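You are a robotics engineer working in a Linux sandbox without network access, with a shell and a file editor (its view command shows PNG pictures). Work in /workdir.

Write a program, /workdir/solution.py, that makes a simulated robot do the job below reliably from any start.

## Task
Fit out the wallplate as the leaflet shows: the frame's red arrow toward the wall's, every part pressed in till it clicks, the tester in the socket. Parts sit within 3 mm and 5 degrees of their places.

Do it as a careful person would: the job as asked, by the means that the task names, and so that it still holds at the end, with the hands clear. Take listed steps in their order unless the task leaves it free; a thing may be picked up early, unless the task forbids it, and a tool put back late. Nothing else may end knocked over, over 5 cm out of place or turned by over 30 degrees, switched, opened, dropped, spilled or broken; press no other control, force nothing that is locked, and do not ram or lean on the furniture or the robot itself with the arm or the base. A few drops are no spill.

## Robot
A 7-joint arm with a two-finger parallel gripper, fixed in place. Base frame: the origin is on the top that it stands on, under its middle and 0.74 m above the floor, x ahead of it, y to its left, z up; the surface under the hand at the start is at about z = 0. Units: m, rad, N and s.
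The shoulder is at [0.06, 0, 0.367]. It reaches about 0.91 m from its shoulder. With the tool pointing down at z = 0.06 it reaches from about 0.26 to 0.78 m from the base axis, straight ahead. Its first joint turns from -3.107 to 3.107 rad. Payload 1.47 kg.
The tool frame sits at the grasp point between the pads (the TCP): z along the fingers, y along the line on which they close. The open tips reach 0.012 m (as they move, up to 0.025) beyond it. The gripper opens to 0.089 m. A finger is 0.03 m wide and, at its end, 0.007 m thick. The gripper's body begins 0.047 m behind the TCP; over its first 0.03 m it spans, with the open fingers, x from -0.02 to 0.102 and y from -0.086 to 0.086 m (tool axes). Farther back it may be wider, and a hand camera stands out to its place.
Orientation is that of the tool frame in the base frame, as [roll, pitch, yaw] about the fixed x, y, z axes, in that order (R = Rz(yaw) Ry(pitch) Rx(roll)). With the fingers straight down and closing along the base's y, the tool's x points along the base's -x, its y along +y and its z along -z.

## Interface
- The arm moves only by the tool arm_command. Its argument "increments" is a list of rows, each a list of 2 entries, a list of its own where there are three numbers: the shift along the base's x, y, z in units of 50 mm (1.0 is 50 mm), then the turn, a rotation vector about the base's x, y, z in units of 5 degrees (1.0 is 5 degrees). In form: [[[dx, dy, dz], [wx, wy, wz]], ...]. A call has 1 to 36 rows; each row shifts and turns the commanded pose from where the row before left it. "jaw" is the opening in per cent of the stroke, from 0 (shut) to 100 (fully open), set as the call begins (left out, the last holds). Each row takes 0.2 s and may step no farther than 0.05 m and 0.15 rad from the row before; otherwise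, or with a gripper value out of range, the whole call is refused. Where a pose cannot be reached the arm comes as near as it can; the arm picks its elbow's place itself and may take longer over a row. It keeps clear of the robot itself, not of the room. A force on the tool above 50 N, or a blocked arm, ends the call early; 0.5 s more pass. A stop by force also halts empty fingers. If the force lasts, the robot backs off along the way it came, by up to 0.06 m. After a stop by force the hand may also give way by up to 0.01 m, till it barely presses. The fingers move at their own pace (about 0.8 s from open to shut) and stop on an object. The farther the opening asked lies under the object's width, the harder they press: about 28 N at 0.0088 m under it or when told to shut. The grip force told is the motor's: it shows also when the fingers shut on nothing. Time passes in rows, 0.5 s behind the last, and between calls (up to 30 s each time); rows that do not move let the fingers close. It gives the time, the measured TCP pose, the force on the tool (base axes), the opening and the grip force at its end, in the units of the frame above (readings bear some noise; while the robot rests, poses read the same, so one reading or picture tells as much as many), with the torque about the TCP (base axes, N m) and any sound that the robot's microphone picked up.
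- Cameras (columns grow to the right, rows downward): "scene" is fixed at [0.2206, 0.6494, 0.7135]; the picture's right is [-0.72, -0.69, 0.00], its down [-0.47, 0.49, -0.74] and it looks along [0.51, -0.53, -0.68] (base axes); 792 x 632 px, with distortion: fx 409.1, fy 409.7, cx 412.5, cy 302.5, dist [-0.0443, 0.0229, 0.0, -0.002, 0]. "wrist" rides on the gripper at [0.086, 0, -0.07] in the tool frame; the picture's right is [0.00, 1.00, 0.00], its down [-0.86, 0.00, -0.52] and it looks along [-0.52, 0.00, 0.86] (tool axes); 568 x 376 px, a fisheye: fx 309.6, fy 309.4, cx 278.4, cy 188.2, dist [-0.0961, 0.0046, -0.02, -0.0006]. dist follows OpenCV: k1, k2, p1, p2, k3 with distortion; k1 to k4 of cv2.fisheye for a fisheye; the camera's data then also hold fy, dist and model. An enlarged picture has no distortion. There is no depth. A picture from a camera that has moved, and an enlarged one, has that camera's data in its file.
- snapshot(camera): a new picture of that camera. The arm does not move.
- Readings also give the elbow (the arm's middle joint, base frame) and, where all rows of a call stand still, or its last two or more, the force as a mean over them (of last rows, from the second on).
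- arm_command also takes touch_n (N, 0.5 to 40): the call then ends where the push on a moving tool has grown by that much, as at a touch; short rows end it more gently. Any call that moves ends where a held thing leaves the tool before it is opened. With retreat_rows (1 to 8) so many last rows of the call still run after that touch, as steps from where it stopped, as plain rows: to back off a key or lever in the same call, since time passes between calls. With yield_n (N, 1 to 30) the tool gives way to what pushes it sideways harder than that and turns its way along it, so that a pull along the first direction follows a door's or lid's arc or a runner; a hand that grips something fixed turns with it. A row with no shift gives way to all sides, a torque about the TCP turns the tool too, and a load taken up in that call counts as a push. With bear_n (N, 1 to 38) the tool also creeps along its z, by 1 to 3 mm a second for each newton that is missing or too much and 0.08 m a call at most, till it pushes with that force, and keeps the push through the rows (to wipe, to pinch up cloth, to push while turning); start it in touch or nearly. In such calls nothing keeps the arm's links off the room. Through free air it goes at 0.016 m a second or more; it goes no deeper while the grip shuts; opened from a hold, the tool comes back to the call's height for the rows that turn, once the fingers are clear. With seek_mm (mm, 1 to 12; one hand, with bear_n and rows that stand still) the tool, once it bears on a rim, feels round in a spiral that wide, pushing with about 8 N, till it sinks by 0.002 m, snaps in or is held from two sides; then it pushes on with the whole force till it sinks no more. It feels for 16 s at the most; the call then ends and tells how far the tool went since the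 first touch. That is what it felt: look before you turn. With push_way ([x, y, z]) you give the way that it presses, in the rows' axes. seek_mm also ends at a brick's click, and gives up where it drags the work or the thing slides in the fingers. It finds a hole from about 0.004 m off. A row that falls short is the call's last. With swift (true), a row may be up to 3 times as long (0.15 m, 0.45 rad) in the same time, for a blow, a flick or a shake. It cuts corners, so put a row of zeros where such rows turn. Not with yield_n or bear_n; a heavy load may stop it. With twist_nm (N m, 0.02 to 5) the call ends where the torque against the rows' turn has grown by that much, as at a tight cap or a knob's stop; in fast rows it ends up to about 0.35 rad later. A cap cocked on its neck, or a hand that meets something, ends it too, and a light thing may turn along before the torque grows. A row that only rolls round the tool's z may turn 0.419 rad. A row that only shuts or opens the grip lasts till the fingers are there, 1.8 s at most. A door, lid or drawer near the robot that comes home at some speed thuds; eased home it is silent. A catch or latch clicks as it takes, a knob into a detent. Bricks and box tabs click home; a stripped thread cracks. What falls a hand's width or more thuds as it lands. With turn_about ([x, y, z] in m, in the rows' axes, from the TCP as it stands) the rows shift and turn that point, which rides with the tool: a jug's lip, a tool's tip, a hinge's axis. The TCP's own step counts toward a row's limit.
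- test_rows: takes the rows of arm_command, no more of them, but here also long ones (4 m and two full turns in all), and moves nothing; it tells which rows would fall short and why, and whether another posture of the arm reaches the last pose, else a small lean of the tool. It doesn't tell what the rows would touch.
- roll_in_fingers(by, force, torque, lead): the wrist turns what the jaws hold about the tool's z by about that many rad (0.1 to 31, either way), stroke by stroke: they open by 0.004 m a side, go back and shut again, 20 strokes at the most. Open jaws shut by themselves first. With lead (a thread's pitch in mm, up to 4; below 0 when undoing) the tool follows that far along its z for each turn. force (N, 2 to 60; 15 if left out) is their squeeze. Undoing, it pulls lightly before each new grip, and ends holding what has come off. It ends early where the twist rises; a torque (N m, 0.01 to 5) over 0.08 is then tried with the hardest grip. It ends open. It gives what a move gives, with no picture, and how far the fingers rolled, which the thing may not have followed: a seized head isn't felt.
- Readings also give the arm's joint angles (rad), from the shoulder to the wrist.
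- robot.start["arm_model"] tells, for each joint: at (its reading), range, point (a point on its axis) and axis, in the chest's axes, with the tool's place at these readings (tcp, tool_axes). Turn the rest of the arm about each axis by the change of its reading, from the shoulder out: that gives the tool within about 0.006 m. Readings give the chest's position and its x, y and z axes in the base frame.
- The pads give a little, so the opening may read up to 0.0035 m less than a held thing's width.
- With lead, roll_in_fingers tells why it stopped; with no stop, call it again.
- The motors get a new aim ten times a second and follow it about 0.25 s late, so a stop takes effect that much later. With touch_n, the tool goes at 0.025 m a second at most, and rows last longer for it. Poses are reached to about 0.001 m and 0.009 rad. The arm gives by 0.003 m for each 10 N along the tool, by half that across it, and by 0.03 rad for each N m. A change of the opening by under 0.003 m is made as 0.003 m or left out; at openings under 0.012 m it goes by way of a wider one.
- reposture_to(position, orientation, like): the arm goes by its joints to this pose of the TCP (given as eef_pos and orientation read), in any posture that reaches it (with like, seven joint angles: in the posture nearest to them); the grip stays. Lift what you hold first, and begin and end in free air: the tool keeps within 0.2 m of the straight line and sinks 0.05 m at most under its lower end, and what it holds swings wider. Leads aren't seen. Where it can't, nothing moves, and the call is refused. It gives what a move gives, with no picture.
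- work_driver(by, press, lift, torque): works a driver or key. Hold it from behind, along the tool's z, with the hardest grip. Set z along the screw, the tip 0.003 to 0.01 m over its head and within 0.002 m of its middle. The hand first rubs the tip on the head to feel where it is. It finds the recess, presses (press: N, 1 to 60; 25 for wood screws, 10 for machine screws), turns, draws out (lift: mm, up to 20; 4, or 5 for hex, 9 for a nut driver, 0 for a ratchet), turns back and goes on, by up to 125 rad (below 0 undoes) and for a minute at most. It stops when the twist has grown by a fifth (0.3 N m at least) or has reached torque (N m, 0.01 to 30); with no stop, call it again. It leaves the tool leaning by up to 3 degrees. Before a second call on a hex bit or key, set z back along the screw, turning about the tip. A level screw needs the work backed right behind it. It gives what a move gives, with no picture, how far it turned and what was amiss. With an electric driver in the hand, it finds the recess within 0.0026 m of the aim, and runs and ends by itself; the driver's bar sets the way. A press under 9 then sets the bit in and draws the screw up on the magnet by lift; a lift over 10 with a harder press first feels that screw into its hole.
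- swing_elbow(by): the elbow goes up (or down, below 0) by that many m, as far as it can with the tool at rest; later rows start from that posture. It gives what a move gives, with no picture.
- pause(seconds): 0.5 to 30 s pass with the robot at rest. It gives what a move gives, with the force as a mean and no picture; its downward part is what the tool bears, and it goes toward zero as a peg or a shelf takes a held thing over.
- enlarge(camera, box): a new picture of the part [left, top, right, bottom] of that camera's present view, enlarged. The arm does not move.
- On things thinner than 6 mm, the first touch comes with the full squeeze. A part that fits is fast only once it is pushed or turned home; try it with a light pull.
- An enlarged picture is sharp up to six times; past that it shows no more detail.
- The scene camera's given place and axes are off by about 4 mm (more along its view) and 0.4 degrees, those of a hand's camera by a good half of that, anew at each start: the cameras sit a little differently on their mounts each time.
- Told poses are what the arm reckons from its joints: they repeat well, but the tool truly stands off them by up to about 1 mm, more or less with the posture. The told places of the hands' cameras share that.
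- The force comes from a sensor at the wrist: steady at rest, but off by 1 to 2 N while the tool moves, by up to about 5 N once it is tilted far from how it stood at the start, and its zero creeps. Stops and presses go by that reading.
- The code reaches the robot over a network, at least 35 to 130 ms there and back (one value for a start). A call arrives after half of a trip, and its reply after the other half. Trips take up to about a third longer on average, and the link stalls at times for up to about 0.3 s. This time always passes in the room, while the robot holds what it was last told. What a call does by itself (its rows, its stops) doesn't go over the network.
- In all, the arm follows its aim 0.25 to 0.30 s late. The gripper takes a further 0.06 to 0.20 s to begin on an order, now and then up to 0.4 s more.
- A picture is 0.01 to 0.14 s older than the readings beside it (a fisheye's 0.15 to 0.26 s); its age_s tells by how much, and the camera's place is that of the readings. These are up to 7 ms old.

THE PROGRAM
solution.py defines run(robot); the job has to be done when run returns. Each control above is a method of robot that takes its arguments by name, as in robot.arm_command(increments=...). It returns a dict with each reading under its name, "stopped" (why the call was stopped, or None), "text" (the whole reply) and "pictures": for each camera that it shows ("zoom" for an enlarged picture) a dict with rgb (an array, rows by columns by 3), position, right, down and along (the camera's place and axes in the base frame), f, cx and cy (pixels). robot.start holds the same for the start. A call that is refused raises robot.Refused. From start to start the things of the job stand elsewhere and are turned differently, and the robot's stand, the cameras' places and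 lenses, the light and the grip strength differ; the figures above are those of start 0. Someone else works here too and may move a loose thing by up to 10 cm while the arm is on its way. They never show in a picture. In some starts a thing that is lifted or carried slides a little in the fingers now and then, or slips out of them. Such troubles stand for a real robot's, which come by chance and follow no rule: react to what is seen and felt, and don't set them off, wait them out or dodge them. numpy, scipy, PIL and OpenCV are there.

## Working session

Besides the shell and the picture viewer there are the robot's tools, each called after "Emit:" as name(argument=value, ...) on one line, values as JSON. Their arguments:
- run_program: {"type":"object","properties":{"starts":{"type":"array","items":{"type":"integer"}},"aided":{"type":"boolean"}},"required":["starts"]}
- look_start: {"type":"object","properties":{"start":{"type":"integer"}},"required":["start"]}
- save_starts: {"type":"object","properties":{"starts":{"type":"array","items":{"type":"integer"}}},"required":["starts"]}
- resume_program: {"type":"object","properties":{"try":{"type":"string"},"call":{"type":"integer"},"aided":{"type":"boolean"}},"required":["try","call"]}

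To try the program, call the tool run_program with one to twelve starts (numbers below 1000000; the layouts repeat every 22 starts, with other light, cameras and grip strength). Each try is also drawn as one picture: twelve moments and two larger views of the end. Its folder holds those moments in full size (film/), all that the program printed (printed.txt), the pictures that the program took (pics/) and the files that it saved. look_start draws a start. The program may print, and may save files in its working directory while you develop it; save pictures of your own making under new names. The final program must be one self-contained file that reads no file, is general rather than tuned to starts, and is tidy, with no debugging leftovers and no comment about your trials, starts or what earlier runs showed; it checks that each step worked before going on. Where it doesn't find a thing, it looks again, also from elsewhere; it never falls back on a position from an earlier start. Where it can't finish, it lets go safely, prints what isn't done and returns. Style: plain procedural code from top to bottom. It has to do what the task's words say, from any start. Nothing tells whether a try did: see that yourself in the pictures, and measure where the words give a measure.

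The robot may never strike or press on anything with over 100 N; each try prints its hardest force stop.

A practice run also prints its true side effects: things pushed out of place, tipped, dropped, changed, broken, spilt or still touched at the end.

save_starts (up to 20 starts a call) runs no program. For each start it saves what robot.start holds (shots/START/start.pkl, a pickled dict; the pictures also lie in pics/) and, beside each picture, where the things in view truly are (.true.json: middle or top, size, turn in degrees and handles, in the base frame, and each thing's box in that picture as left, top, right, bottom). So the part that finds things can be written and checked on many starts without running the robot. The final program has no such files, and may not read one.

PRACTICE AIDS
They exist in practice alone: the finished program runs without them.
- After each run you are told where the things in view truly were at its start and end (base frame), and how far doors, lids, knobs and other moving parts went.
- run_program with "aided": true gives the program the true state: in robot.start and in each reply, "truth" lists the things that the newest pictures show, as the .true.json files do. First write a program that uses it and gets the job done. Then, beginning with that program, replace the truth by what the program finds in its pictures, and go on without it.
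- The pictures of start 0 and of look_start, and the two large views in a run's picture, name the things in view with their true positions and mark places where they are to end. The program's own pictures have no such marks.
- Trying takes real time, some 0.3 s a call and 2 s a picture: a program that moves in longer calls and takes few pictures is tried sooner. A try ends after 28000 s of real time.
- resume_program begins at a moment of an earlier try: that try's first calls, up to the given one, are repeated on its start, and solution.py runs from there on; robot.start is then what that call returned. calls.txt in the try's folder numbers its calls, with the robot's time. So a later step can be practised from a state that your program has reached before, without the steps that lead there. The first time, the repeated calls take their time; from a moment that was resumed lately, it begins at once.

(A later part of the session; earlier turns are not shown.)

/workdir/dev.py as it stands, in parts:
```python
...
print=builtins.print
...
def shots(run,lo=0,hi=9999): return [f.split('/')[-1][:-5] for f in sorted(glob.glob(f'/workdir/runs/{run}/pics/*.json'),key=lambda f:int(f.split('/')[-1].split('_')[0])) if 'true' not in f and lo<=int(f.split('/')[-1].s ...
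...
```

```bash
cd /workdir && cat s3_room.py s4_arm.py
```

```text
# ---------------------------------------------------------------- the map of the room

CELL = 2.5
GRID = np.stack(np.meshgrid(np.arange(-300, 950, CELL), np.arange(-900, 900, CELL), [0], indexing="ij"), -1)[:, :, 0]
GRID = GRID.astype(np.float32)
RADIUS = np.hypot(GRID[..., 0] - 60, GRID[..., 1])
STAND = np.where(RADIUS < 70, 430, 100 * ((abs(GRID[..., 0]) < 142) & (abs(GRID[..., 1] - 45) < 177))
                 + 700 * (np.hypot(GRID[..., 0] + 95, GRID[..., 1] - 170) < 40)).astype(np.float32)
LOOSE_HEIGHT, LEAFLET_HEIGHT = 100, 280

room = SimpleNamespace(wall=None, fitted=[], clutter=None, table=None, paints=None, heights=None, layers={},
                       last_seen=[])


def known_things():
    return [(SHAPES["wall"], room.wall)] + room.fitted


def grown(cells, margin):
    """Spreads each cell's value over an octagon of about that radius."""
    straight = round(0.4 * margin / CELL)
    cells = cv2.dilate(cells.astype(np.float32), np.ones((2 * straight + 1,) * 2))
    return cv2.dilate(cells, cv2.getStructuringElement(cv2.MORPH_CROSS, (3, 3)),
                      iterations=round(margin / CELL) - straight)


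def under(cells, points):
    """The map's values under points."""
    index = np.clip(((points[..., :2] - GRID[0, 0, :2]) / CELL + 0.5).astype(int), 0, np.array(cells.shape[:2]) - 1)
    return cells[index[..., 0], index[..., 1]]


def peaks_of(cells, radius, least):
    """The places at which the map's values are highest within a radius, and over a least value; the highest first."""
    places = GRID[(cells >= grown(cells, radius)) & (cells > least)].astype(float)
    return list(places[np.argsort(-under(cells, places))])


def footprint(body, T):
    """A body's height over each cell."""
    heights = np.zeros(RADIUS.shape, np.float32)
    eye = middle_of(body, T) + 5000 * UP
    near = np.linalg.norm(GRID[..., :2] - eye[:2], axis=-1) < body.radius + CELL
    rays = unit(GRID[near] + T[2, 3] * UP - eye)
    heights[near] = np.maximum(eye[2] + cast(body, T, eye, rays)[0] * rays[:, 2], 0)
    return heights


def redraw():
    """Puts the clutter, the robot's stand, the wall and the fitted parts into one height map."""
    things = [footprint(*thing) for thing in known_things()] if room.wall is not None else []
    room.heights, room.layers = np.max([room.clutter, STAND] + things, axis=0), {}


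def layer(margin):
    """The height map with everything that stands on the top made larger by a margin."""
    if margin not in room.layers:
        room.layers[margin] = grown(room.heights + margin * (room.heights > 0), margin)
    return room.layers[margin]


def on_wall_axes():
    """Each cell's x and y in the wall's frame."""
    return np.moveaxis(moved(inverse(room.wall), GRID)[..., :2], -1, 0)


def assume_clutter():
    """Takes the top as covered all over, with leaflets that lean back anywhere beyond the wall."""
    beyond = on_wall_axes()[1] - 165 if room.wall is not None else RADIUS - 250
    room.clutter = np.clip(2.2 * beyond, LOOSE_HEIGHT, LEAFLET_HEIGHT).astype(np.float32)
    redraw()


def shown(pic, image, points):
    """An image's values where points show in a picture, and which points show there beside the hand."""
    at, inside = pixels(pic, points)
    index = np.where(inside[..., None], at + 0.5, 0).astype(int)
    return image[index[..., 1], index[..., 0]], inside & (pic.blind[index[..., 1], index[..., 0]] == 0)


def prepare(pic):
    """Notes a picture's paints, and where the top and the hand show in it."""
    pic.fits = paint_fits(blurred(pic, 1.2))
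    pic.bare = cv2.erode(np.uint8(pic.fits[..., PAINT["top"]] > 0.95), np.ones((3, 3))) > 0
    pic.blind = np.zeros(pic.bare.shape, np.uint8)
    for part in pic.hand.solids[:-2]:
        outline = pixels(pic, moved(pic.told @ inverse(CAMERA), part.corners))[0]
        cv2.fillConvexPoly(pic.blind, cv2.convexHull(outline.astype(np.int32)), 1)
    pic.blind = cv2.dilate(pic.blind, np.ones((15, 15)))


def bare_at(pics, points):
    """Whether some picture shows the bare top at or behind each point."""
    return np.any([np.logical_and(*shown(pic, pic.bare, points)) for pic in pics], axis=0)


def map_room(pics):
    """Carves the height map from pictures taken all round, and notes the paints that show over each cell."""
    for pic in pics:
        prepare(pic)
    bare = bare_at(pics, GRID)
    wide = cv2.morphologyEx(np.uint8(bare), cv2.MORPH_OPEN, np.ones((15, 15)))
    hull = cv2.fillConvexPoly(np.zeros_like(wide), cv2.convexHull(cv2.findNonZero(wide)), 1)
    room.table = cv2.erode(hull, np.ones((7, 7))) > 0
    x, y = on_wall_axes()
    assume_clutter()
    room.clutter[bare | (~room.table & (y < 150)) | ((abs(x) < 104) & (abs(y) < 89))] = 0
    for height in (4, 8, 12, 16, 21, 26, 32, 40, 50, 65, 80, 100, 130, 160, 200):
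        doubt = room.table & (room.clutter > height)
        room.clutter[doubt] = np.where(bare_at(pics, GRID[doubt] + height * UP), height, room.clutter[doubt])
    room.clutter = cv2.medianBlur(room.clutter, 3)
    room.clutter[room.clutter < 6] = 0
    redraw()
    room.paints = paints_from_above(pics)


def paints_from_above(pics):
    """How well each paint fits what lies over each cell, by the pictures that look down on it most steeply."""
    covered = room.table & (grown(room.clutter, 10) > 0) & (STAND == 0)
    points = GRID[covered] + 12 * UP
    bare = np.eye(len(PAINTS), dtype=np.float32)[PAINT["top"]]
    fits, weights = 1e-6 * bare, 1e-6
    for pic in pics:
        values, seen = shown(pic, pic.fits, points)
        rays = unit(points - eye_of(pic))
        seen &= cast_all(known_things(), eye_of(pic), rays)[0] > np.linalg.norm(points - eye_of(pic), axis=1)
        weight = (seen * rays[:, 2] ** 16)[:, None]
        fits, weights = fits + weight * values, weights + weight
    paints = np.tile(bare, (*RADIUS.shape, 1))
    paints[covered] = fits / weights
    return paints


def likely_places(kind, ways, count):
    """The places on the map that look most like a part with the bare top round it and are near the wall."""
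    body = SHAPES[kind]
    span = round((body.radius + 12) / CELL)
    x, y = np.mgrid[-span:span + 1, -span:span + 1] * CELL
    rays = unit(np.c_[x.ravel(), y.ravel(), np.full(x.size, -5000)])
    paints = np.ascontiguousarray(np.moveaxis(room.paints, -1, 0))
    best = np.zeros(RADIUS.shape, np.float32)
    for T in guesses_at(kind, (0, 0, 0), ways):
        drawn = cast(body, T, 5000 * UP, rays)[1].reshape(x.shape)
        masks = {p: drawn == p for p in np.unique(drawn[drawn >= 0]) if (drawn == p).sum() > 0.1 * (drawn >= 0).sum()}
        masks[PAINT["top"]] = grown(drawn >= 0, 10) > grown(drawn >= 0, 2.5)
        shares = [cv2.filter2D(paints[p], -1, np.float32(mask / mask.sum())) for p, mask in masks.items()]
        best = np.maximum(best, np.prod(shares, axis=0) * shares[-1] ** 2)
    best *= ((grown(room.clutter, 10) > 0) & (RADIUS < 920)) / (1 + (np.hypot(*on_wall_axes()) / 500) ** 6)
    return peaks_of(best, body.radius, 0.01)[:count]


# ---------------------------------------------------------------- the arm

STROKE = 88.8
STILL = [[0, 0, 0], [0, 0, 0]]
DICE = np.random.default_rng(0)

# Whim is how much chance enters the choice of views and grasps, so that one that failed is not taken for ever.
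arm = SimpleNamespace(robot=None, model=None, lens=None, tool=None, joints=None, gap=None, held=None,
                      snaps=0, pops=0, whim=0)


def read_model(start):
    """Takes in the arm's joints and the hand camera's lens."""
    model, chest = start["arm_model"], np.array(start["chest position"])
    points, axes = 1000 * (model["point"] + chest), unit(model["axis"])
    twists = np.zeros((7, 4, 4))
    twists[:, :3, :3], twists[:, :3, 3] = np.cross(np.eye(3), axes[:, None]), np.cross(points, axes)
    tool = facing(model["tool_axes"][2], model["tool_axes"][1], 1000 * (model["tcp"] + chest))
    arm.model = SimpleNamespace(at=np.array(model["at"]), limits=np.array(model["range"]).T, points=points,
                                axes=axes, twists=twists, tool=tool)
    arm.lens = picture(start["pictures"]["wrist"], STROKE)


def links(joints):
    """The tool's pose, and a point on each joint's axis with its direction, for an array of postures."""
    model = arm.model
    angles = (joints - model.at)[..., None, None]
    frames = np.eye(4) + np.sin(angles) * model.twists + (1 - np.cos(angles)) * (model.twists @ model.twists)
    for j in range(1, 7):
        frames[:, j] = frames[:, j - 1] @ frames[:, j]
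    points, axes = (np.einsum("njab,jb->nja", frames[..., :3, :3], v) for v in (model.points, model.axes))
    return frames[:, 6] @ model.tool, points + frames[..., :3, 3], axes


def solve(tools, joints, rounds):
    """Postures near the given ones that reach tool poses, and whether each does."""
    for _ in range(rounds):
        at, points, axes = links(joints)
        spin = np.cross(at[:, :3, :3], tools[:, :3, :3], axis=1).sum(2) / 2
        sine = np.linalg.norm(spin, axis=1) + 1e-9
        angle = np.arctan2(sine, ((at[:, :3, :3] * tools[:, :3, :3]).sum((1, 2)) - 1) / 2)
        miss = np.c_[(tools - at)[:, :3, 3] / 300, spin * (angle / sine)[:, None]]
        slopes = np.concatenate([np.cross(axes, at[:, None, :3, 3] - points) / 300, axes], 2)
        step = (slopes @ np.linalg.solve(slopes.swapaxes(1, 2) @ slopes + 2e-3 * np.eye(6), miss[..., None]))[..., 0]
        step /= np.maximum(1, abs(step).max(1, keepdims=True) / 0.4)
        joints = np.clip(joints + step, arm.model.limits[0] + 0.15, arm.model.limits[1] - 0.15)
    return joints, np.linalg.norm(miss, axis=1) < 0.003


@lru_cache(maxsize=None)
def hand_points(gap):
    """Points on the fingers with their links, and points on the gripper's body and camera."""
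    hand = hand_shape(gap)
    points = np.vstack([hand.corners, hand.marks, CAMERA_BODY.corners, CAMERA_BODY.marks])
    points = points[np.unique(np.round(points / 5), axis=0, return_index=True)[1]].astype(np.float32)
    return points[points[:, 2] > -35], points[points[:, 2] <= -35]


def above_map(points, margin):
    """Whether all the points of each set lie over the height map, by a margin."""
    return (points[..., 2] > under(layer(margin), points)).all(-1)


def hand_clear(tools, gap, margin):
    """Whether the hand keeps a margin from everything at each pose; its body keeps a wider one."""
    fingers, body = (moved(tools.astype(np.float32), points) for points in hand_points(round(gap)))
    return above_map(fingers, margin) & above_map(body, margin + 5) & (body[..., 2].min(-1) > 10)


def distance_to(points, start, end):
    """The least distance of each set of points from a stretch of line."""
    run, offsets = (end - start)[:, None], points - start[:, None]
    share = np.clip((offsets * run).sum(-1) / (run * run).sum(-1), 0, 1)
    return np.linalg.norm(offsets - share[..., None] * run, axis=-1).min(-1)


def arm_clear(joints):
    """Whether forearm and wrist keep off the room, and the hand off the arm, in each posture."""
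    tools, points, axes = links(joints)
    shoulder, elbow, wrist = points[:, 1], points[:, 3], points[:, 5]
    forearm = wrist - 300 * axes[:, 4]
    cuff = moved(tools, np.array([(0, 0, -200.0), (0, 0, -250)]))
    bones = np.concatenate([np.linspace(wrist, forearm, 7, axis=1), elbow[:, None], cuff], 1)
    hand = moved(tools, np.vstack([CAMERA_BODY.corners[::2], hand_shape(60).corners[::7]]))
    return (above_map(bones, 60) & (bones[..., 2].min(1) > 70)
            & (distance_to(hand, wrist, forearm) > 55) & (distance_to(hand, shoulder, elbow) > 90))


def postures(runs, starts, sloth=0.15):
    """For each run of tool poses, the best posture at its first from which the arm can follow it, and a cost.

    Sloth is the cost of each radian from the run's start posture. The cost is infinite where there is no posture.
    """
    seeds = np.array([(0, 0.2, 0, 1.6, roll, 1.2, twist) for roll in (0, -1.4, 1.4) for twist in (0, -2, 2)])
    joints = np.tile(seeds, (len(runs), 1))
    runs, starts = (np.repeat(values, len(seeds), axis=0) for values in (runs, starts))
    joints[:, 0] = np.arctan2(runs[:, 0, 1, 3], runs[:, 0, 0, 3] - 60)
    joints, good = solve(runs[:, 0], joints, 35)
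    costs = sloth * abs(joints - starts).max(1) + abs(joints) @ [0, 0, 0.3, 0, 0.15, 0, 0.05]
    costs += np.where(good, arm.whim * DICE.uniform(-1, 1, len(costs) // len(seeds)).repeat(len(seeds)), np.inf)
    index = np.flatnonzero(good)
    for k in range(runs.shape[1]):
        later, good = solve(runs[index, k], joints[index], 10)
        swing = abs(later - joints[index]).max(1, initial=0)
        costs[index] += np.where(good & arm_clear(later) & (swing < 0.9), swing ** 2, np.inf)
        costs[index] += 2 * np.maximum(0, 0.35 - abs(later[:, 5]))
    best = costs.reshape(-1, len(seeds)).argmin(1) + np.arange(0, len(costs), len(seeds))
    return joints[best], costs[best]


def through(stops, step):
    """Postures a step apart at most that lead through the given ones, without the first."""
    return np.vstack([np.linspace(a, b, int(abs(b - a).max() / step) + 2)[1:] for a, b in zip(stops, stops[1:])])


def straightened(first, last):
    """Postures that lead from one to another with the fingers near a straight line."""
    joints = np.vstack([first, through([first, last], 0.6)])
    tools = links(joints)[0]
    tools[:, :3, 3] = np.linspace(tools[0, :3, 3], tools[-1, :3, 3], len(tools))
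    return list(solve(tools, joints, 15)[0])


def way_clear(joints, margin):
    """Whether the arm, and what it holds, keep a margin along these postures. It may begin in a cramped one."""
    tools = links(joints)[0]
    points = np.vstack(hand_points(round(arm.gap)))
    if arm.held:
        points = np.vstack([points, moved(arm.held.pose, SHAPES[arm.held.kind].marks[::3])])
    points, easy = moved(tools, points), arm_clear(joints)
    return above_map(points, margin).all() and points[..., 2].min() > margin and easy[easy.argmax():].all()


def find_way(goal):
    """Postures that lead from the present one to a goal, as low as leaves room; None if there is no way."""
    ends = np.array([arm.joints, goal])
    lifts = (0, 50, 120, 220, 330)
    lifted = [solve(shift(z=lift) @ links(ends)[0], ends, 20)[0] for lift in lifts]
    pairs = sorted(itertools.product(range(len(lifts)), repeat=2), key=lambda pair: sum(pair) + max(pair))
    for margin, (a, b) in itertools.product((30, 15, 5), pairs):
        first, last = lifted[a][0], lifted[b][1]
        for stops in [straightened(first, last), [first, last]] if arm.held else [[first, last]]:
            if way_clear(through(stops, 0.04), margin) and way_clear(through([last, goal], 0.04), 2.5):
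                return [arm.joints] * (a > 0) + stops + [goal] * (b > 0)
    return None


def note(reading):
    """Takes in the arm's readings, and raises if what it held has gone."""
    arm.tool = pose(Rotation.from_euler("xyz", reading["orientation"]).as_matrix(), 1000 * np.array(reading["eef_pos"]))
    arm.joints, arm.gap = np.array(reading["joint angles"]), 1000 * reading["grip_width"]
    heard = str(reading.get("heard"))
    arm.snaps, arm.pops = arm.snaps + heard.count("snap"), arm.pops + heard.count("pop")
    if arm.held and arm.gap < max(arm.held.width - 12, 1.5):
        kind, arm.held = arm.held.kind, None
        raise RuntimeError(f"the {kind} part slipped out of the fingers")
    return reading


def follow(tools, **options):
    """Moves the tool through poses, a row for each."""
    rows = [[((b - a)[:3, 3] / 50).tolist(), (turned(b @ inverse(a)) / 5).tolist()]
            for a, b in zip([arm.tool, *tools], tools)]
    return note(arm.robot.arm_command(increments=rows, **options))


def slide(tool, step=20, **options):
    """Moves the tool straight to a pose, in rows of at most a step."""
    run, spin = (tool - arm.tool)[:3, 3], turned(tool @ inverse(arm.tool))
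    count = min(36, 1 + int(max(np.linalg.norm(run) / step, np.linalg.norm(spin) / 5)))
    return follow([pose((turn(*spin * share) @ arm.tool)[:3, :3], arm.tool[:3, 3] + run * share)
                   for share in np.arange(1, count + 1) / count], **options)


def stand_still(rows, **options):
    return note(arm.robot.arm_command(increments=[STILL] * rows, **options))


def open_to(gap):
    stand_still(5, jaw=min(100, 100 * gap / STROKE))


def distance_from(tool):
    """How far the tool is from a pose, counting a degree as a millimetre."""
    return np.linalg.norm([*(tool - arm.tool)[:3, 3], *turned(tool @ inverse(arm.tool))])


def travel(tool, goal):
    """Takes the arm to a tool pose in a posture, round whatever is in the way."""
    stops = find_way(goal)
    if stops is None:
        raise RuntimeError("there is no clear way for the arm")
    steps = through(stops, 0.8)
    for joints, target in zip(steps, [*links(steps)[0][:-1], tool]):
        angles = Rotation.from_matrix(target[:3, :3]).as_euler("xyz")
        try:
            reading = note(arm.robot.reposture_to(position=(target[:3, 3] / 1000).tolist(), orientation=angles.tolist(),
                                                  like=joints.tolist()))
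        except arm.robot.Refused:
            reading = follow([*links(through([arm.joints, joints], 0.04))[0], target])
        if reading["stopped"] and distance_from(target) > 15:
            raise RuntimeError("the arm was stopped on its way")
    if distance_from(tool) > 8:
        raise RuntimeError("the arm fell short of its aim")


def snapshot():
    note(arm.robot.pause(seconds=0.5))
    return picture(arm.robot.snapshot(camera="wrist")["pictures"]["wrist"], arm.gap)


def close_up(centre, half):
    """An enlarged picture of the space round a point."""
    note(arm.robot.pause(seconds=0.5))
    arm.lens.told = arm.tool @ CAMERA
    size = np.array(arm.lens.rgb.shape[1::-1])
    span = half * arm.lens.focus[0] / np.linalg.norm(centre - eye_of(arm.lens))
    at = np.clip(pixels(arm.lens, centre[None])[0][0], 0, size)
    box = [int(v) for corner in (at - span, at + span) for v in np.clip(corner, 0, size)]
    return picture(arm.robot.enlarge(camera="wrist", box=box)["pictures"]["zoom"], arm.gap)
```

```bash
cd /workdir && cat s5_plan.py; cat dev.py; cat devtail.py; cat mk.sh; cat lg.sh
```

```text
# ---------------------------------------------------------------- choosing grasps and moves

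LEANS = (0, 15, -15, 30, -30, 45, -45, 55, -55)
BACK_OFF, LIFT = 70, 60
ROOMY, CRAMPED = 5, 6
X, Y, Z = np.eye(3)


def pinch(point, axis, width, depth, cost=0.0, play=16, fitting=0, leans=LEANS, rough=False):
    """A place to grip a part. The tips go a depth past the point, with some play between the open jaws.

    Fitting is the most that the tool may lean from the part's axis when this grip puts it in its seat.
    A rough grip may turn the part as it closes, and serves only to get it out of an awkward place.
    """
    return SimpleNamespace(point=np.array(point, float), axis=np.array(axis), width=width, depth=depth, cost=cost,
                           play=play, fitting=fitting, leans=leans, rough=rough)


def rough_pinches(kind, T):
    """Grips across a small part at pose T, from all round."""
    body, found = SHAPES[kind], []
    for angle in range(0, 180, 15) if body.radius < 50 else []:
        axis = turn(z=heading(T[:3, 0]) + angle)[:3, 0] @ T[:3, :3]
        spans = (body.corners - body.middle) @ axis
        point = body.middle + axis * (spans.max() + spans.min()) / 2
        for aside in (0, 9, -9) if kind == "tester" and angle == 0 else (0,):
            found += [pinch(point + aside * Z, axis, np.ptp(spans), depth, rough=True,
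                            cost=2 + (depth < 0) + 8 * (1 - abs(axis).max())) for depth in (5, -1)]
    return found


def module_pinches(kind):
    front = SHAPES[kind].corners[:, 2].max()
    return [*(pinch((0, y, 6), X, 42, 3, fitting=2, leans=(0,)) for y in both(5)), pinch((0, 0, 0.75), X, 46.9, 5),
            pinch((0, 0, (front - 22) / 2), Z, front + 22, 6, cost=1), pinch((0, 0, 4), Y, 23.6, 5, cost=1)]


PINCHES = {
    "frame": [pinch((x, 0, -4), Y, 27.6, 5, play=9, fitting=31, leans=LEANS[:7]) for x in both(25)]
    + [pinch((x, y, -2.5), Y, 21, 6, cost=2, play=9, leans=LEANS[:7]) for x in both(25) for y in both(45.5)]
    + [pinch((0, y, 4), X, 8.2, 8.4, cost=1.5, leans=LEANS[5:]) for y in (-24.4, 0, 24.4)],
    "cover": [pinch((0, 0, -3), X, 6.2, 5.5, fitting=2), pinch((0, 0, -3), X, 6.2, 0.5, cost=3)]
    + [pinch((x, y, -3), Y, 24.9, 4, cost=2) for x in both(25) for y in both(49.5)],
    "tester": [pinch((0, 0, 32), X, 38, 8, fitting=47), pinch((0, 0, 32), Y, 22, 8, cost=0.3, fitting=47)],
    "knob": [pinch((0, 0, 9), turn(z=angle)[:3, 0], 20, 5, fitting=16) for angle in range(0, 180, 30)]
    + [pinch((0, 0, 7.5), X, 20, 1, cost=0.3, leans=LEANS[3:])],
    **{kind: module_pinches(kind) for kind in MODULES},
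}


def raised(T, height):
    return shift(z=height) @ T


def backed(T, distance):
    return T @ shift(z=-distance)


def lean_of(tool):
    return np.degrees(np.arccos(np.clip(-tool[2, 2], -1, 1)))


def fingers_fit(kind, grip, width):
    """Whether the hand keeps out of a part that it grips at a width."""
    hand = hand_shape(round(width + 2))
    depths = moved(inverse(grip), SHAPES[kind].marks) @ hand.faces[:, :3].T + hand.faces[:, 3]
    return np.maximum.reduceat(depths, hand.starts[:-1], axis=1).min() > -0.3


def grasps(kind, T, pinches):
    """The grasps by these pinches of a part at pose T, with the fingers kept off what it lies on."""
    floor = moved(T, SHAPES[kind].corners)[:, 2].min()
    found = []
    for place in pinches:
        axis = T[:3, :3] @ place.axis
        if abs(axis[2]) > 0.55 or (place.leans == (0,) and T[2, 2] < 0.99):
            continue
        down = unit(axis * axis[2] - UP)
        side = np.cross(axis, down)
        for lean, cant, sign in itertools.product(np.radians(place.leans), (0, 9, -9)[:1 + 2 * place.rough], both(1)):
            along, across = np.cos(lean) * down + np.sin(lean) * side, np.cos(lean) * side - np.sin(lean) * down
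            tips = moved(T, place.point[None])[0] + place.depth * along + 10 * np.sin(lean) * across
            tips[2] = max(tips[2], floor + 2.5 + 14.5 * abs(np.sin(lean)) + 0.6 * abs(cant))
            tool = backed(facing(along, sign * axis, tips) @ turn(x=cant), tip_reach(place.width))
            found.append(SimpleNamespace(pinch=place, tool=tool, grip=inverse(T) @ tool,
                                         cost=place.cost + abs(cant) / 15 + 8 * axis[2] ** 2))
    return [grasp for grasp in found if grasp.pinch.rough or fingers_fit(kind, grasp.grip, grasp.pinch.width)]


def room_for(tool, width, most_play):
    """The opening with which the hand can come to a pose and leave it, and a cost for a tight fit; or None."""
    tools = np.array([backed(tool, distance) for distance in (0, 15, 40, BACK_OFF)])
    for play, margin, cost in ((16, 10, 0), (16, 5, 0.3), (10, 2.5, 1), (7, 0, 3)):
        gap = width + min(play, most_play)
        if hand_clear(tools, gap, margin).all():
            return gap, cost + (lean_of(tool) / 50) ** 2
    return None


def within_reach(moves, sloth):
    """Of moves along a run of tool poses, the cheapest that the arm can make, each with its first posture."""
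    moves = sorted(moves, key=lambda move: move.cost)
    for first in range(0, len(moves), 80):
        batch = moves[first:first + 80]
        runs, starts = np.array([move.run for move in batch]), [move.start for move in batch]
        for move, joints, strain in zip(batch, *postures(runs, starts, sloth)):
            move.joints, move.cost = joints, move.cost + strain
        if possible := [move for move in batch if np.isfinite(move.cost)]:
            return sorted(possible, key=lambda move: move.cost)
    return []


def reachable_grasps(kind, T, pinches):
    """The grasps for which there is room and a posture, each with its opening, cheapest first."""
    roomy = []
    for grasp in grasps(kind, T, pinches):
        if space := room_for(grasp.tool, grasp.pinch.width, grasp.pinch.play):
            grasp.gap, grasp.cost, grasp.start = space[0], grasp.cost + space[1], arm.joints
            grasp.run = backed(grasp.tool, BACK_OFF), grasp.tool, raised(grasp.tool, LIFT)
            roomy.append(grasp)
    return within_reach(roomy, 0.1)


def fitting_move(options, seat):
    """The best way to put a part into its seat with one of these grasps, or None.

    The fingers are wider than a module, so they may stand out only toward the slot that is still empty.
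    """
    moves = []
    for grasp, angle in itertools.product(options, seat.turns):
        if turn(z=angle)[1, :3] @ grasp.pinch.point < -1:
            continue
        goal = room.wall @ seat.pose @ turn(z=angle)
        tool = goal @ grasp.grip
        run = raised(tool, seat.entry + 25), tool, backed(tool, BACK_OFF)
        if lean_of(tool) < grasp.pinch.fitting and hand_clear(np.array(run[::2]), grasp.gap, 5).all():
            moves.append(SimpleNamespace(grasp=grasp, goal=goal, run=run, start=grasp.joints, fits=True,
                                         cost=grasp.cost + (lean_of(tool) / 35) ** 2))
    return next(iter(within_reach(moves, 0.3)), None)


def spot_costs(kind):
    """How poor a place each cell is for a part, which wants room, easy reach and no edge near; and the room there."""
    space, inland = (cv2.distanceTransform(np.uint8(cells), cv2.DIST_L2, 5) * CELL
                     for cells in (room.table & (room.heights == 0), room.table))
    space -= SHAPES[kind].radius
    return (np.maximum(0, 70 - space) / 25 + np.maximum(0, abs(RADIUS - 490) - 80) / 40
            + np.maximum(0, 200 - inland) / 80), space


def free_spots(kind, near):
    """A few good places on the top for a part, with their costs."""
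    costs, space = spot_costs(kind)
    costs += np.where(space < 10, np.inf, np.linalg.norm(GRID[..., :2] - near[:2], axis=-1) / 400)
    spots = []
    while len(spots) < 4 and np.isfinite(costs.min()):
        spots.append((GRID.reshape(-1, 3)[costs.argmin()].astype(float), costs.min()))
        costs[np.linalg.norm(GRID - spots[-1][0], axis=-1) < 70] = np.inf
    return spots


def resting_moves(kind, options, rest, near):
    """The ways to set a part down at a free spot, lying in a given way, with one of these grasps.

    Where the fingers would reach the top first, the part is let go from a few millimetres up.
    """
    moves = []
    for grasp, lying in itertools.product(options, (rest, rest @ HALF_TURN)[:1 + (abs(rest[2, 2]) < 0.99)]):
        tool = lying @ grasp.grip
        fall = max(0, 1 - moved(tool, hand_shape(round(grasp.pinch.width)).corners)[:, 2].min())
        if lean_of(tool) < 60 and abs(tool[2, 1]) < 0.6 and fall < 9:
            moves.append((grasp.cost + fall / 3 + 8 * tool[2, 1] ** 2, grasp, raised(lying, fall)))
    moves, roomy = sorted(moves, key=lambda move: move[0])[:6], []
    spots = free_spots(kind, near)
    for (spot, cost), (price, grasp, lying), angle in itertools.product(spots, moves, range(0, 360, 30)):
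        goal = shift(*spot) @ turn(z=angle) @ lying
        tool = goal @ grasp.grip
        if space := room_for(tool, grasp.pinch.width, grasp.pinch.play):
            roomy.append(SimpleNamespace(grasp=grasp, goal=goal, gap=space[0], start=grasp.joints, fits=False,
                                         run=(raised(tool, LIFT), tool, backed(tool, BACK_OFF)),
                                         cost=price + cost + space[1]))
    return within_reach(roomy, 0.3)


def way_of_lying(kind, T):
    return np.argmax([abs(rest[2, :2]) @ abs(T[2, :2]) + rest[2, 2] * T[2, 2] for rest in rests(kind)])


def forward_move(kind, T, options, seat):
    """A move into the seat, or else to a handier way of lying; None if these grasps allow neither."""
    if move := fitting_move(options, seat):
        return move
    for rest in rests(kind)[:way_of_lying(kind, T)]:
        if moves := resting_moves(kind, options, rest, T[:3, 3]):
            return moves[0]
    return None


def next_move(kind, T, seat, aside=False):
    """A roomy move forward, or else one that sets the part aside at a place from which there is such a move."""
    options = reachable_grasps(kind, T, PINCHES[kind])
    forward = None if aside else forward_move(kind, T, options, seat)
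    if forward and forward.cost < ROOMY:
        return forward
    if not options or options[0].cost > 3.5:
        options = sorted(options + reachable_grasps(kind, T, rough_pinches(kind, T)), key=lambda grasp: grasp.cost)
    tried = []
    for move in resting_moves(kind, options, rests(kind)[way_of_lying(kind, T)], T[:3, 3]):
        if forward and move.cost > forward.cost - 1.5:
            break
        if len(tried) < 24 and not any(np.allclose(move.goal, goal) for goal in tried):
            tried.append(move.goal)
            later = forward_move(kind, move.goal, reachable_grasps(kind, move.goal, PINCHES[kind]), seat)
            if later and later.cost < ROOMY:
                return move
    return forward or next(iter(resting_moves(kind, options, grounded(SHAPES[kind], T), T[:3, 3])), None)


def open_places(kind, T):
    """The clearly better places to which a part that lies on the top can slide freely, the best first."""
    costs, found = spot_costs(kind)[0], []
    middle, points = middle_of(SHAPES[kind], T), moved(T, SHAPES[kind].marks)
    for angle in range(0, 360, 15) if points[:, 2].min() < 3 else []:
        ways = np.arange(0, 91, 5)[:, None] * turn(z=angle)[:3, 0]
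        hits = (under(layer(2.5), points + ways[:, None]) > points[:, 2] + 3).sum(1)
        free = ways[np.cumprod(np.diff(hits, prepend=hits[0]) <= 0) > 0]
        found += [(under(costs, middle) - under(costs, middle + way) - np.linalg.norm(way) / 100, middle + way)
                  for way in free[6::3]]
    return [place for gain, place in ranked(found)[:12] if gain > 0.5]


def touches(kind, T):
    """The tool poses that have room to set the shut fingertips on top of a part, each with a cost."""
    corners = moved(T, SHAPES[kind].corners)
    top, found = corners[corners[:, 2] > corners[:, 2].max() - 1.5], []
    for angle, lean, roll, share in itertools.product(range(0, 360, 20), (0, 15, 30, 42), range(0, 360, 90), (0, 0.6)):
        aside = turn(z=angle)[:3, 0]
        point = top.mean(0) + aside * share * ((top - top.mean(0)) @ aside).max()
        axes = turn(z=angle) @ turn(y=180 + lean) @ turn(z=roll)
        tips = moved(axes, hand_shape(0).corners)
        tool = shift(*point - tips[tips[:, 2] < tips[:, 2].min() + 0.1].mean(0)) @ axes
        if space := room_for(tool, 0, 0):
            found.append((tool, space[1] + share))
    return found


def drag_move(kind, T, places):
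    """The best way to draw a part under the shut fingertips to the first of some places that allows it, or None."""
    starts = touches(kind, T)
    for place in places:
        way = shift(*(place - middle_of(SHAPES[kind], T))[:2])
        moves = [SimpleNamespace(grasp=None, goal=way @ T, start=arm.joints, fits=False, cost=cost,
                                 run=(backed(raised(tool, 8), BACK_OFF), tool, way @ tool))
                 for tool, cost in starts if hand_clear(np.linspace(tool, way @ tool, 6), 0, 0).all()]
        if moves := within_reach(moves, 0.1):
            return moves[0]
    return None
import os;os.environ['OPENBLAS_NUM_THREADS']='1'
import pickle,time,sys,glob,json,numpy;numpy.set_printoptions(suppress=True,linewidth=200)
exec(''.join(open(f).read() for f in sorted(glob.glob('/workdir/s[0-9]_*.py'))))
from sheet import sheet
KIND={'grey support frame':'frame','white cover plate':'cover','white dimmer knob':'knob','orange socket tester':'tester','white switch module':'white','blue dimmer module':'blue','yellow bell push module':'yellow','black aerial module':'black','red socket module':'red'}
SETS=(0,3,5,8,10,11,12,13,15,18,20,21)
def load(s):
    D=pickle.load(open(f'/workdir/runs/013_start{s}/pics.pkl','rb'));D['W'][:3,3]*=1000
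    P=[]
    for p in D['pics']:
        q=picture(p,p['width']*1000);q.tag=p['tag'];q.thing=p.get('thing');q.truth=p.get('truth');P.append(q)
    return D,P
def draw(pic,body,T,known=(),im=None):
    im=np.ascontiguousarray(pic.rgb[:,:,::-1]).copy() if im is None else im
    idx,w=edges_seen(pic,body,T,known)
    for a,b in zip(pixels(pic,moved(T,body.marks[idx]))[0],w): cv2.circle(im,tuple(np.round(a*16).astype(int)),24,(0,255,0) if b==1 else (255,0,255),-1,cv2.LINE_AA,4)
    return im
COL=np.array([(0,110,0),(30,30,30),(150,120,120),(255,255,255),(0,0,255),(0,128,255),(0,255,255),(255,0,0),(60,110,150)],np.uint8)
def labels(pic): return COL[paint_fits(blurred(pic,1)).argmax(-1)]
exec(open('/workdir/devtail.py').read().split('real_run')[0])
log=lambda *a,**k: builtins.print(*a)
print=builtins.print
def shot(run,n,gap=60):
    f=sorted(glob.glob(f'/workdir/runs/{run}/pics/*.json'))[n] if isinstance(n,int) else f'/workdir/runs/{run}/pics/{n}.json'
    d=json.load(open(f));d['rgb']=cv2.imread(f[:-5]+'.png')[:,:,::-1].copy();p=picture(d,gap);p.name=f.split('/')[-1][:-5];return p
def shots(run,lo=0,hi=9999): return [f.split('/')[-1][:-5] for f in sorted(glob.glob(f'/workdir/runs/{run}/pics/*.json'),key=lambda f:int(f.split('/')[-1].split('_')[0])) if 'true' not in f and lo<=int(f.split('/')[-1].split('_')[0])<=hi]
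def bycall(run,lo,hi):
    calls=[int(l.split()[0]) for l in open(f'/workdir/runs/{run}/calls.txt') if l.split()[-1] in ('enlarge','snapshot')]
    names=[n for n in shots(run) if not n.startswith('000')]
    return [n for c,n in zip(calls,names) if lo<=c<=hi]


import pickle, time, traceback, builtins
def log(*a, **k):
    with open('log.txt', 'a') as f: builtins.print(*a, file=f)
def print(*a, **k):
    log(*a); builtins.print(*[str(x)[:200] if not str(x).startswith('Trace') else x for x in a], '@', getattr(arm.robot, 'n', 0))
class Counted:
    def __init__(self, robot): self.r, self.n, self.start, self.Refused = robot, 0, robot.start, robot.Refused
    def __getattr__(self, name):
        def call(**kw):
            self.n += 1
            try: rep = getattr(self.r, name)(**kw)
            except self.Refused as x:
                log('    REFUSED', self.n, name, str(x)[:20], arm.joints.round(2), np.round(kw.get('like', 0), 2)); raise
            if 't' in rep: self.t = rep['t']
            if 'truth' in rep and rep['truth']: self.truth = rep['truth']
            if rep.get('stopped') and 'as much as was asked' not in rep['stopped']: log('    STOP', self.n, name, rep['stopped'][:160])
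            if rep.get('heard') and rep['heard'] != 'snap': log('    HEARD', self.n, name, rep['heard'])
            return rep
        return call
if 'hook' not in globals():
    def hook(*a): pass
def checkpoint(seat):
    i = [k for k, s in enumerate(STEPS) if s is seat][0] if seat is not None else 'x'
    log('STEP', i, getattr(seat, 'kind', ''), 'call', arm.robot.n, 't', round(arm.robot.t), 'cpu', round(time.process_time()), flush=True)
    pickle.dump(dict(eyes=vars(eyes), model=arm.model, lens=arm.lens, n=arm.robot.n, wall=room.wall, fitted=[([k for k in SHAPES if SHAPES[k] is b][0], T) for b, T in room.fitted],
                     clutter=room.clutter.astype(np.uint16), table=room.table,
                     paints=None if room.paints is None else cv2.imencode('.png', np.uint8(room.paints.reshape(500, -1) * 255))[1]), open(f'state{i}.pkl', 'wb'))
def restore(path):
    d = pickle.load(open(path, 'rb')); vars(eyes).update(d['eyes']); arm.model, arm.lens = d['model'], d['lens']
    room.wall, room.fitted, room.clutter, room.table = d['wall'], [(SHAPES[k], T) for k, T in d['fitted']], d['clutter'].astype(np.float32), d['table']
    if d['paints'] is not None: room.paints = cv2.imdecode(d['paints'], 0).reshape(500, 720, -1).astype(np.float32) / 255
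    arm.snaps, arm.pops = len(room.fitted), 0
    redraw(); return d
real_run = run
def run(robot):
    np.set_printoptions(suppress=True, linewidth=200)
    robot = arm.robot = Counted(robot)
    try: (experiment if 'experiment' in globals() else real_run)(robot)
    except Exception: print(traceback.format_exc()[-900:])
    print('END call', robot.n, 't', round(getattr(robot, 't', 0)), 'cpu', round(time.process_time()))
#!/bin/bash
# mk.sh [experiment.py]: dev build;  mk.sh final: clean build
cd /workdir
if [ "$1" = final ]; then cat s[0-9]_*.py | grep -v '# DEV$' > solution.py; else cat s[0-9]_*.py $1 devtail.py > solution.py; fi
python3 -m py_compile solution.py && wc -l solution.py
#!/bin/bash
grep -v "STOP.*it sank" $1/${2:-log.txt} | sed 's/stopped in row [0-9]*: //; s/the force on the tool changed.*got/T/; s/it sank and.*measured one/S/; s/None//g; s/  */ /g' | cut -c1-120
```

```bash
cd /workdir && cat s1_shapes.py; ls runs | tr '\n' ' '
```

```text
"""Fits out the wallplate: frame, six modules, cover, tester and knob.

Lengths are in mm, and poses are 4 x 4 matrices in the base frame. The wall's own frame has
x to the right, y along its red arrow and z up from its face. Parts are found by matching
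their shapes to the hand camera's pictures, and moves are planned over a height map.
"""
import itertools
from functools import lru_cache
from types import SimpleNamespace

import cv2
import numpy as np
from scipy import ndimage
from scipy.spatial import ConvexHull
from scipy.spatial.transform import Rotation


# ---------------------------------------------------------------- geometry

inverse = np.linalg.inv
UP = np.array([0.0, 0.0, 1.0])


def unit(v):
    return np.asarray(v) / np.linalg.norm(v, axis=-1, keepdims=True)


def pose(axes, place=(0, 0, 0)):
    T = np.eye(4)
    T[:3, :3], T[:3, 3] = axes, place
    return T


def shift(x=0, y=0, z=0):
    return pose(np.eye(3), (x, y, z))


def turn(x=0, y=0, z=0):
    """The turn by a rotation vector in degrees."""
    return pose(cv2.Rodrigues(np.radians([x, y, z]))[0])


def nudge(step):
    return shift(*step[:3]) @ turn(*step[3:])


def turned(T):
    """The rotation vector of a pose, in degrees."""
    return Rotation.from_matrix(T[..., :3, :3]).as_rotvec(degrees=True)


def moved(T, points):
    return points @ np.swapaxes(T[..., :3, :3], -1, -2) + T[..., None, :3, 3]


def heading(v):
    return np.degrees(np.arctan2(v[1], v[0]))


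def facing(along, across, place=(0, 0, 0)):
    """The pose with z along one direction and y as near as can be to another."""
    z = unit(along)
    x = unit(np.cross(across, z))
    return pose(np.array([x, np.cross(z, x), z]).T, place)


# ---------------------------------------------------------------- shapes

# Each paint: its range of warmth, its greenness at both ends of that, and its range of brightness.
# All are logarithms of the colour against white.
PAINTS = {
    "top": ((-0.04, 0.08), (0.115, 0.09), (-1.6, -0.2)),
    "dark": ((-0.06, 0.08), (0.0, 0.0), (-3.0, -0.65)),
    "grey": ((-0.12, 0.03), (0.0, 0.0), (-1.1, -0.1)),
    "white": ((-0.05, 0.12), (-0.005, 0.01), (-0.45, 0.7)),
    "red": ((0.45, 1.8), (-0.25, -0.45), (-1.9, -0.1)),
    "orange": ((0.45, 1.7), (-0.11, 0.14), (-1.4, 0.2)),
    "yellow": ((0.4, 2.4), (0.05, 0.77), (-1.6, 0.2)),
    "blue": ((-1.1, -0.35), (0.11, 0.0), (-1.5, -0.1)),
    "brass": ((0.15, 0.8), (0.02, 0.17), (-1.6, 0.4)),
}
PAINT = {name: i for i, name in enumerate(PAINTS)}


def solid(points, paint):
    """A convex body, by its corners, faces and edges."""
    points = np.asarray(points, float)
    hull = ConvexHull(points)
    faces = hull.equations
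    edges = [np.delete(corners, k) for i, corners in enumerate(hull.simplices)
             for k, j in enumerate(hull.neighbors[i]) if j > i and faces[i, :3] @ faces[j, :3] < 0.9999]
    return SimpleNamespace(corners=points[hull.vertices], faces=np.unique(faces.round(5) + 0.0, axis=0),
                           edges=points[np.array(edges)], paint=PAINT[paint])


def block(xs, ys, zs, paint, bevel=0):
    corners = np.array(list(itertools.product(xs, ys, zs)), float)
    inward = np.sign(corners.mean(0) - corners) * bevel
    return solid(np.vstack([corners + inward * mask for mask in 1 - np.eye(3)]), paint)


def prism(outline, zs, paint, T=np.eye(4)):
    return solid(moved(T, np.array([(x, y, z) for x, y in outline for z in zs])), paint)


def circle(radius, x=0, y=0, sides=10):
    angles = np.arange(sides) * 2 * np.pi / sides
    return np.c_[x + radius * np.cos(angles), y + radius * np.sin(angles)]


def both(half):
    return -half, half


def grille(xs, ys, zs, paint):
    """Crossed bars, which lie between the first and second of xs, the third and fourth, and so on."""
    return ([block(bar, (ys[0], ys[-1]), zs, paint) for bar in np.reshape(xs, (-1, 2))]
            + [block((xs[0], xs[-1]), bar, zs, paint) for bar in np.reshape(ys, (-1, 2))])


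def mirrored(*values):
    return [-v for v in values[::-1]] + list(values)


def shape(solids, spacing=2.0):
    """Solids packed for casting rays, with points strewn along their edges."""
    counts = [len(s.faces) for s in solids]
    edges = np.vstack([s.edges for s in solids])
    runs = edges[:, 1] - edges[:, 0]
    shares = [(np.arange(n) + 0.5) / max(n, 1) for n in (np.linalg.norm(runs, axis=1) / spacing + 0.6).astype(int)]
    edge = np.repeat(np.arange(len(edges)), [len(s) for s in shares])
    corners = np.vstack([s.corners for s in solids])
    middle = (corners.min(0) + corners.max(0)) / 2
    return SimpleNamespace(
        solids=solids, corners=corners, middle=middle, radius=np.linalg.norm(corners - middle, axis=1).max(),
        faces=np.vstack([s.faces for s in solids]).astype(np.float32), starts=np.cumsum([0] + counts),
        paints=np.array([s.paint for s in solids] + [-1]),
        marks=edges[edge, 0] + np.concatenate(shares)[:, None] * runs[edge], runs=unit(runs[edge]))


def middle_of(body, T):
    return T[:3, :3] @ body.middle + T[:3, 3]


def cast(body, T, eye, rays):
    """How far rays from the eye go till they meet a body at pose T, and the paint and face that they meet."""
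    eye, rays = (eye - T[:3, 3]) @ T[:3, :3], (rays @ T[:3, :3]).astype(np.float32)
    far, paint, face = np.full(len(rays), 1e6), np.full(len(rays), -1), np.zeros(len(rays), int)
    aim = body.middle - eye
    near = np.flatnonzero((rays @ aim) ** 2 > aim @ aim - body.radius ** 2)
    slopes = body.faces[:, :3] @ rays[near].T + np.float32(1e-12)
    depths = -(body.faces @ np.append(eye, 1)).astype(np.float32)[:, None] / slopes
    entries, exits = np.where(slopes < 0, depths, -1), np.where(slopes < 0, np.inf, depths)
    for i, (a, b) in enumerate(zip(body.starts, body.starts[1:])):
        entry = entries[a:b].max(0)
        hit = (entry > 0) & (entry < exits[a:b].min(0)) & (entry < far[near])
        far[near[hit]], paint[near[hit]] = entry[hit], body.paints[i]
        face[near[hit]] = a + entries[a:b, hit].argmax(0)
    return far, paint, face


def module_shape(paint, front):
    """A module: z points out of its face, from the underside of its head."""
    screws = [prism(circle(2.6, x, -13), both(10.5), "brass", turn(x=90)) for x in both(11)]
    body = block(both(20.5), both(10.2), (-22, 0), "dark", 0 if paint == "red" else 0.6)
    tabs = [block(xs, both(6.95), (0, 1.5), paint) for xs in ((-23.45, -20), (20, 23.45))]
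    head = block(both(21), both(11.8), (0, 0.5 if paint == "red" else 8.5), paint)
    return shape([body, head] + tabs + screws + front)


def socket_front():
    rim = [prism([(sx * 21, 0), (sx * 18.2, 0), (sx * 10.8, sy * 8.6), (sx * 10.8, sy * 11.8), (sx * 21, sy * 11.8)],
                 (0, 8.5), "red") for sx in both(1) for sy in both(1)]
    rim += [block(both(21), ys, (0, 8.5), "red") for ys in ((-11.8, -8.6), (8.6, 11.8))]
    return rim + [prism(circle(2.4, x, y), (0, 0.6), "dark") for x, y in PINS]


def tester_shape():
    """The tester: z points from its nose to its lamps, and its middle pin is set off toward y."""
    nose = [(17.6, 0), (10.5, 8.05), (-10.5, 8.05), (-17.6, 0), (-10.5, -8.05), (10.5, -8.05)]
    return shape([block(both(19), both(11), (9, 45), "orange", 1.6), prism(nose, (0, 10), "orange")]
                 + [prism(circle(2, x, y, 8), (-19, 0), "brass") for x, y in PINS]
                 + [block(both(12.1), both(11.1), (z - 1, z + 1), "dark") for z in (22, 27, 32)])


def arrow(half, foot, tip):
    return prism([(-half, foot), (half, foot), (0, tip)], (-0.5, 0.05), "red")


PINS = ((-9.5, 0), (0, 3), (9.5, 0))
WALL_HEIGHT = 52.5
SHAPES = {
    "wall": shape(grille(mirrored(51.7, 100), mirrored(51.7, 85), (-12, 0), "white")
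                  + grille(mirrored(49.7, 51.7), mirrored(49.7, 51.7), (-WALL_HEIGHT, 0), "yellow")
                  + [block(both(50), both(50), (-WALL_HEIGHT, -48.5), "yellow"), arrow(7.7, 68, 82)]
                  + [block(xs, both(85), (-WALL_HEIGHT, -12), "brass") for xs in ((-100, -80), (80, 100))], 4),
    "frame": shape(grille(mirrored(4.1, 45.9, 56),
                          mirrored(10.6, 13.8, 35, 56), (-2.5, 0), "grey")
                   + grille(mirrored(4.1, 45.9, 49.3), mirrored(10.6, 13.8, 35, 49.3), (-12.5, -2), "grey")
                   + [arrow(6, 40, 50)], 4),
    "cover": shape(grille(mirrored(3.1, 46.8, 62), mirrored(37.1, 62), (-5.9, 0), "white")
                   + grille(mirrored(58, 62), mirrored(58, 62), (-11, -5), "white"), 4),
    "black": module_shape("dark", [prism(circle(4.6), (8, 17.5), "brass")]),
    "yellow": module_shape("yellow", [prism(circle(8, sides=14), (8, 9.9), "dark")]),
    "white": module_shape("white", [block(both(19.7), both(9.3), (8, 9.4), "white")]),
    "red": module_shape("red", socket_front()),
    "blue": module_shape("blue", [prism(circle(3), (8, 18.5), "grey")]),
    "tester": tester_shape(),
    "knob": shape([solid([(*p, z) for r, z in ((10.1, 0), (9.8, 13), (8.8, 15)) for p in circle(r, sides=20)], "white"),
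                   prism(circle(3), (-0.1, 1), "dark")], 3),
}
MODULES = ("black", "yellow", "white", "red", "blue")


def tip_reach(gap):
    """How far the fingertips reach past the TCP at an opening."""
    return np.sqrt(55 ** 2 - (gap / 2 - 9) ** 2) - 30


@lru_cache(maxsize=None)
def hand_shape(gap):
    """The fingers (first two solids), their links and the gripper's body, in the tool frame."""
    tip, pad = tip_reach(gap), gap / 2
    knuckle_y, knuckle_z = np.interp(gap, (0, 44, 89), (52, 72, 86)), np.interp(gap, (0, 44, 89), (-40, -50, -68))
    plate = [(side * x, tip - back) for x, back in ((15.5, 41), (15.5, 2), (13.5, 0)) for side in both(1)]
    link = [(pad, tip - 41), (pad + 14, tip - 40), (knuckle_y - 5, knuckle_z + 6), (knuckle_y, knuckle_z - 6),
            (40, -85), (12, -60)]
    solids = [solid([(x, side * y, z) for x, z in plate for y in (pad, pad + 6.5)], "dark") for side in both(1)]
    for side in both(1):
        solids.append(block(both(8), (side * pad, side * (pad + 13.5)), (tip - 45, tip - 7), "dark"))
        solids.append(solid([(x, side * y, z) for y, z in link for x in both(11)], "dark"))
    body = [(sx * x, sy * y, z) for x, y, z in ((24, 40, -46), (28, 52, -70), (38, 25, -110), (28, 52, -183),
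                                                (38, 25, -183)) for sx in both(1) for sy in both(1)]
    return shape(solids + [solid(body, "white"), block((-56, -30), both(16), (-118, -82), "dark")], 6)


CAMERA_BODY = shape([solid([(x, y, z) for x, z in ((110, -87), (98, -66), (75, -79), (37, -112), (37, -132))
                            for y in both(13)], "dark")], 6)
002_start1 004_start0 005_start10 005_start11 005_start12 005_start13 005_start14 005_start16 005_start2 005_start21 005_start4 005_start6 005_start7 005_start8 006_start5 007_start18 008_start7 009_start18 010_start18 011_start18 012_start18 013_start0 013_start10 013_start11 013_start12 013_start13 013_start15 013_start18 013_start20 013_start21 013_start3 013_start5 013_start8 014_start10 015_start0 016_start0 017_start0 017_start13 017_start20 017_start5 018_start0 018_start1 018_start10 018_start11 018_start2 018_start3 018_start4 018_start5 018_start6 018_start7 018_start8 018_start9 019_start7 020_start11 020_start12 020_start13 020_start14 020_start15 020_start16 020_start17 020_start18 020_start19 020_start20 020_start21 020_start3 021_start10 021_start11 021_start15 021_start16 021_start17 021_start18 021_start19 021_start2 021_start3 021_start4 021_start5 021_start9 022_start0 022_start1 022_start13 022_start18 022_start21 022_start6 022_start7 022_start8 023_start7 024_start0 024_start1 024_start25 024_start28 024_start31 024_start34 024_start36 024_start40 024_start42 024_start43 024_start7 024_start8 
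```

```bash
cd /workdir && ./lg.sh runs/024_start40 | head -20; ./lg.sh runs/024_start34 | head -20; ls runs/024_start40/pics | head -20; cat sheet.py; ls tmp | head -30
```

```text
wall [896.7 192.6 52.5] [-0.03 -0.02 94.21] 0.2 0.04 [ 0.4 -0.7 0.8] [-0.03 -0.14 0.13]
Stopped: the wall could not be measured. Not fitted: frame, black, yellow, white, red, white, blue, cover, tester, knob
END call 28 t 35 cpu 4
Stopped: the arm fell short of its aim. Not fitted: frame, black, yellow, white, red, white, blue, cover, tester, knob
END call 13 t 18 cpu 2
000_scene.json
000_scene.png
000_wrist.json
000_wrist.png
009_wrist.json
009_wrist.png
012_zoom.json
012_zoom.png
018_zoom.json
018_zoom.png
024_zoom.json
024_zoom.png
027_zoom.json
027_zoom.png
032_zoom.json
032_zoom.png
import cv2,sys,numpy as np
def sheet(files,out,cols,scale=1.0,labels=None):
    ims=[cv2.imread(f) if isinstance(f,str) else f for f in files]
    ims=[cv2.resize(i,None,fx=scale,fy=scale,interpolation=cv2.INTER_AREA if scale<1 else cv2.INTER_CUBIC) for i in ims]
    h=max(i.shape[0] for i in ims);w=max(i.shape[1] for i in ims)
    rows=(len(ims)+cols-1)//cols
    S=np.zeros((rows*h,cols*w,3),np.uint8)
    for k,i in enumerate(ims):
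        r,c=divmod(k,cols);S[r*h:r*h+i.shape[0],c*w:c*w+i.shape[1]]=i
        if labels: cv2.putText(S,str(labels[k]),(c*w+4,r*h+18),0,0.6,(0,255,255),2)
    cv2.imwrite(out,S)
a.png
b.png
c.png
d.png
e.png
maps.pkl
o1.txt
o2.txt
red.png
res.pkl
res2.pkl
s0.png
s1.png
s2.png
s3.png
s6_old.py
t2b.txt
```

```bash
cd /workdir && cat > t40.py <<'E'
exec(open('dev.py').read())
ims=[]
for r in ('024_start40','024_start34','024_start42','024_start7'):
    n=shots(r)
    print(r,n[:6])
    ims.append(cv2.resize(cv2.imread(f'runs/{r}/pics/000_scene.png'),(471,376)))
    ims.append(cv2.imread(f'runs/{r}/pics/000_wrist.png'))
    ims.append(cv2.imread(f'runs/{r}/pics/{[x for x in n if not x.startswith("000")][0]}.png'))
rows=[np.hstack(ims[3*i:3*i+3]) for i in range(4)]
cv2.imwrite('tmp/a.png',np.vstack(rows))
E
python3 t40.py
```

```text
024_start40 ['000_wrist', '000_scene', '009_wrist', '012_zoom', '018_zoom', '024_zoom']
024_start34 ['000_wrist', '000_scene', '009_wrist', '012_zoom']
024_start42 ['000_wrist', '000_scene', '007_wrist', '009_zoom', '013_zoom', '020_zoom']
024_start7 ['000_wrist', '000_scene', '008_wrist', '010_zoom', '014_zoom', '021_zoom']
```

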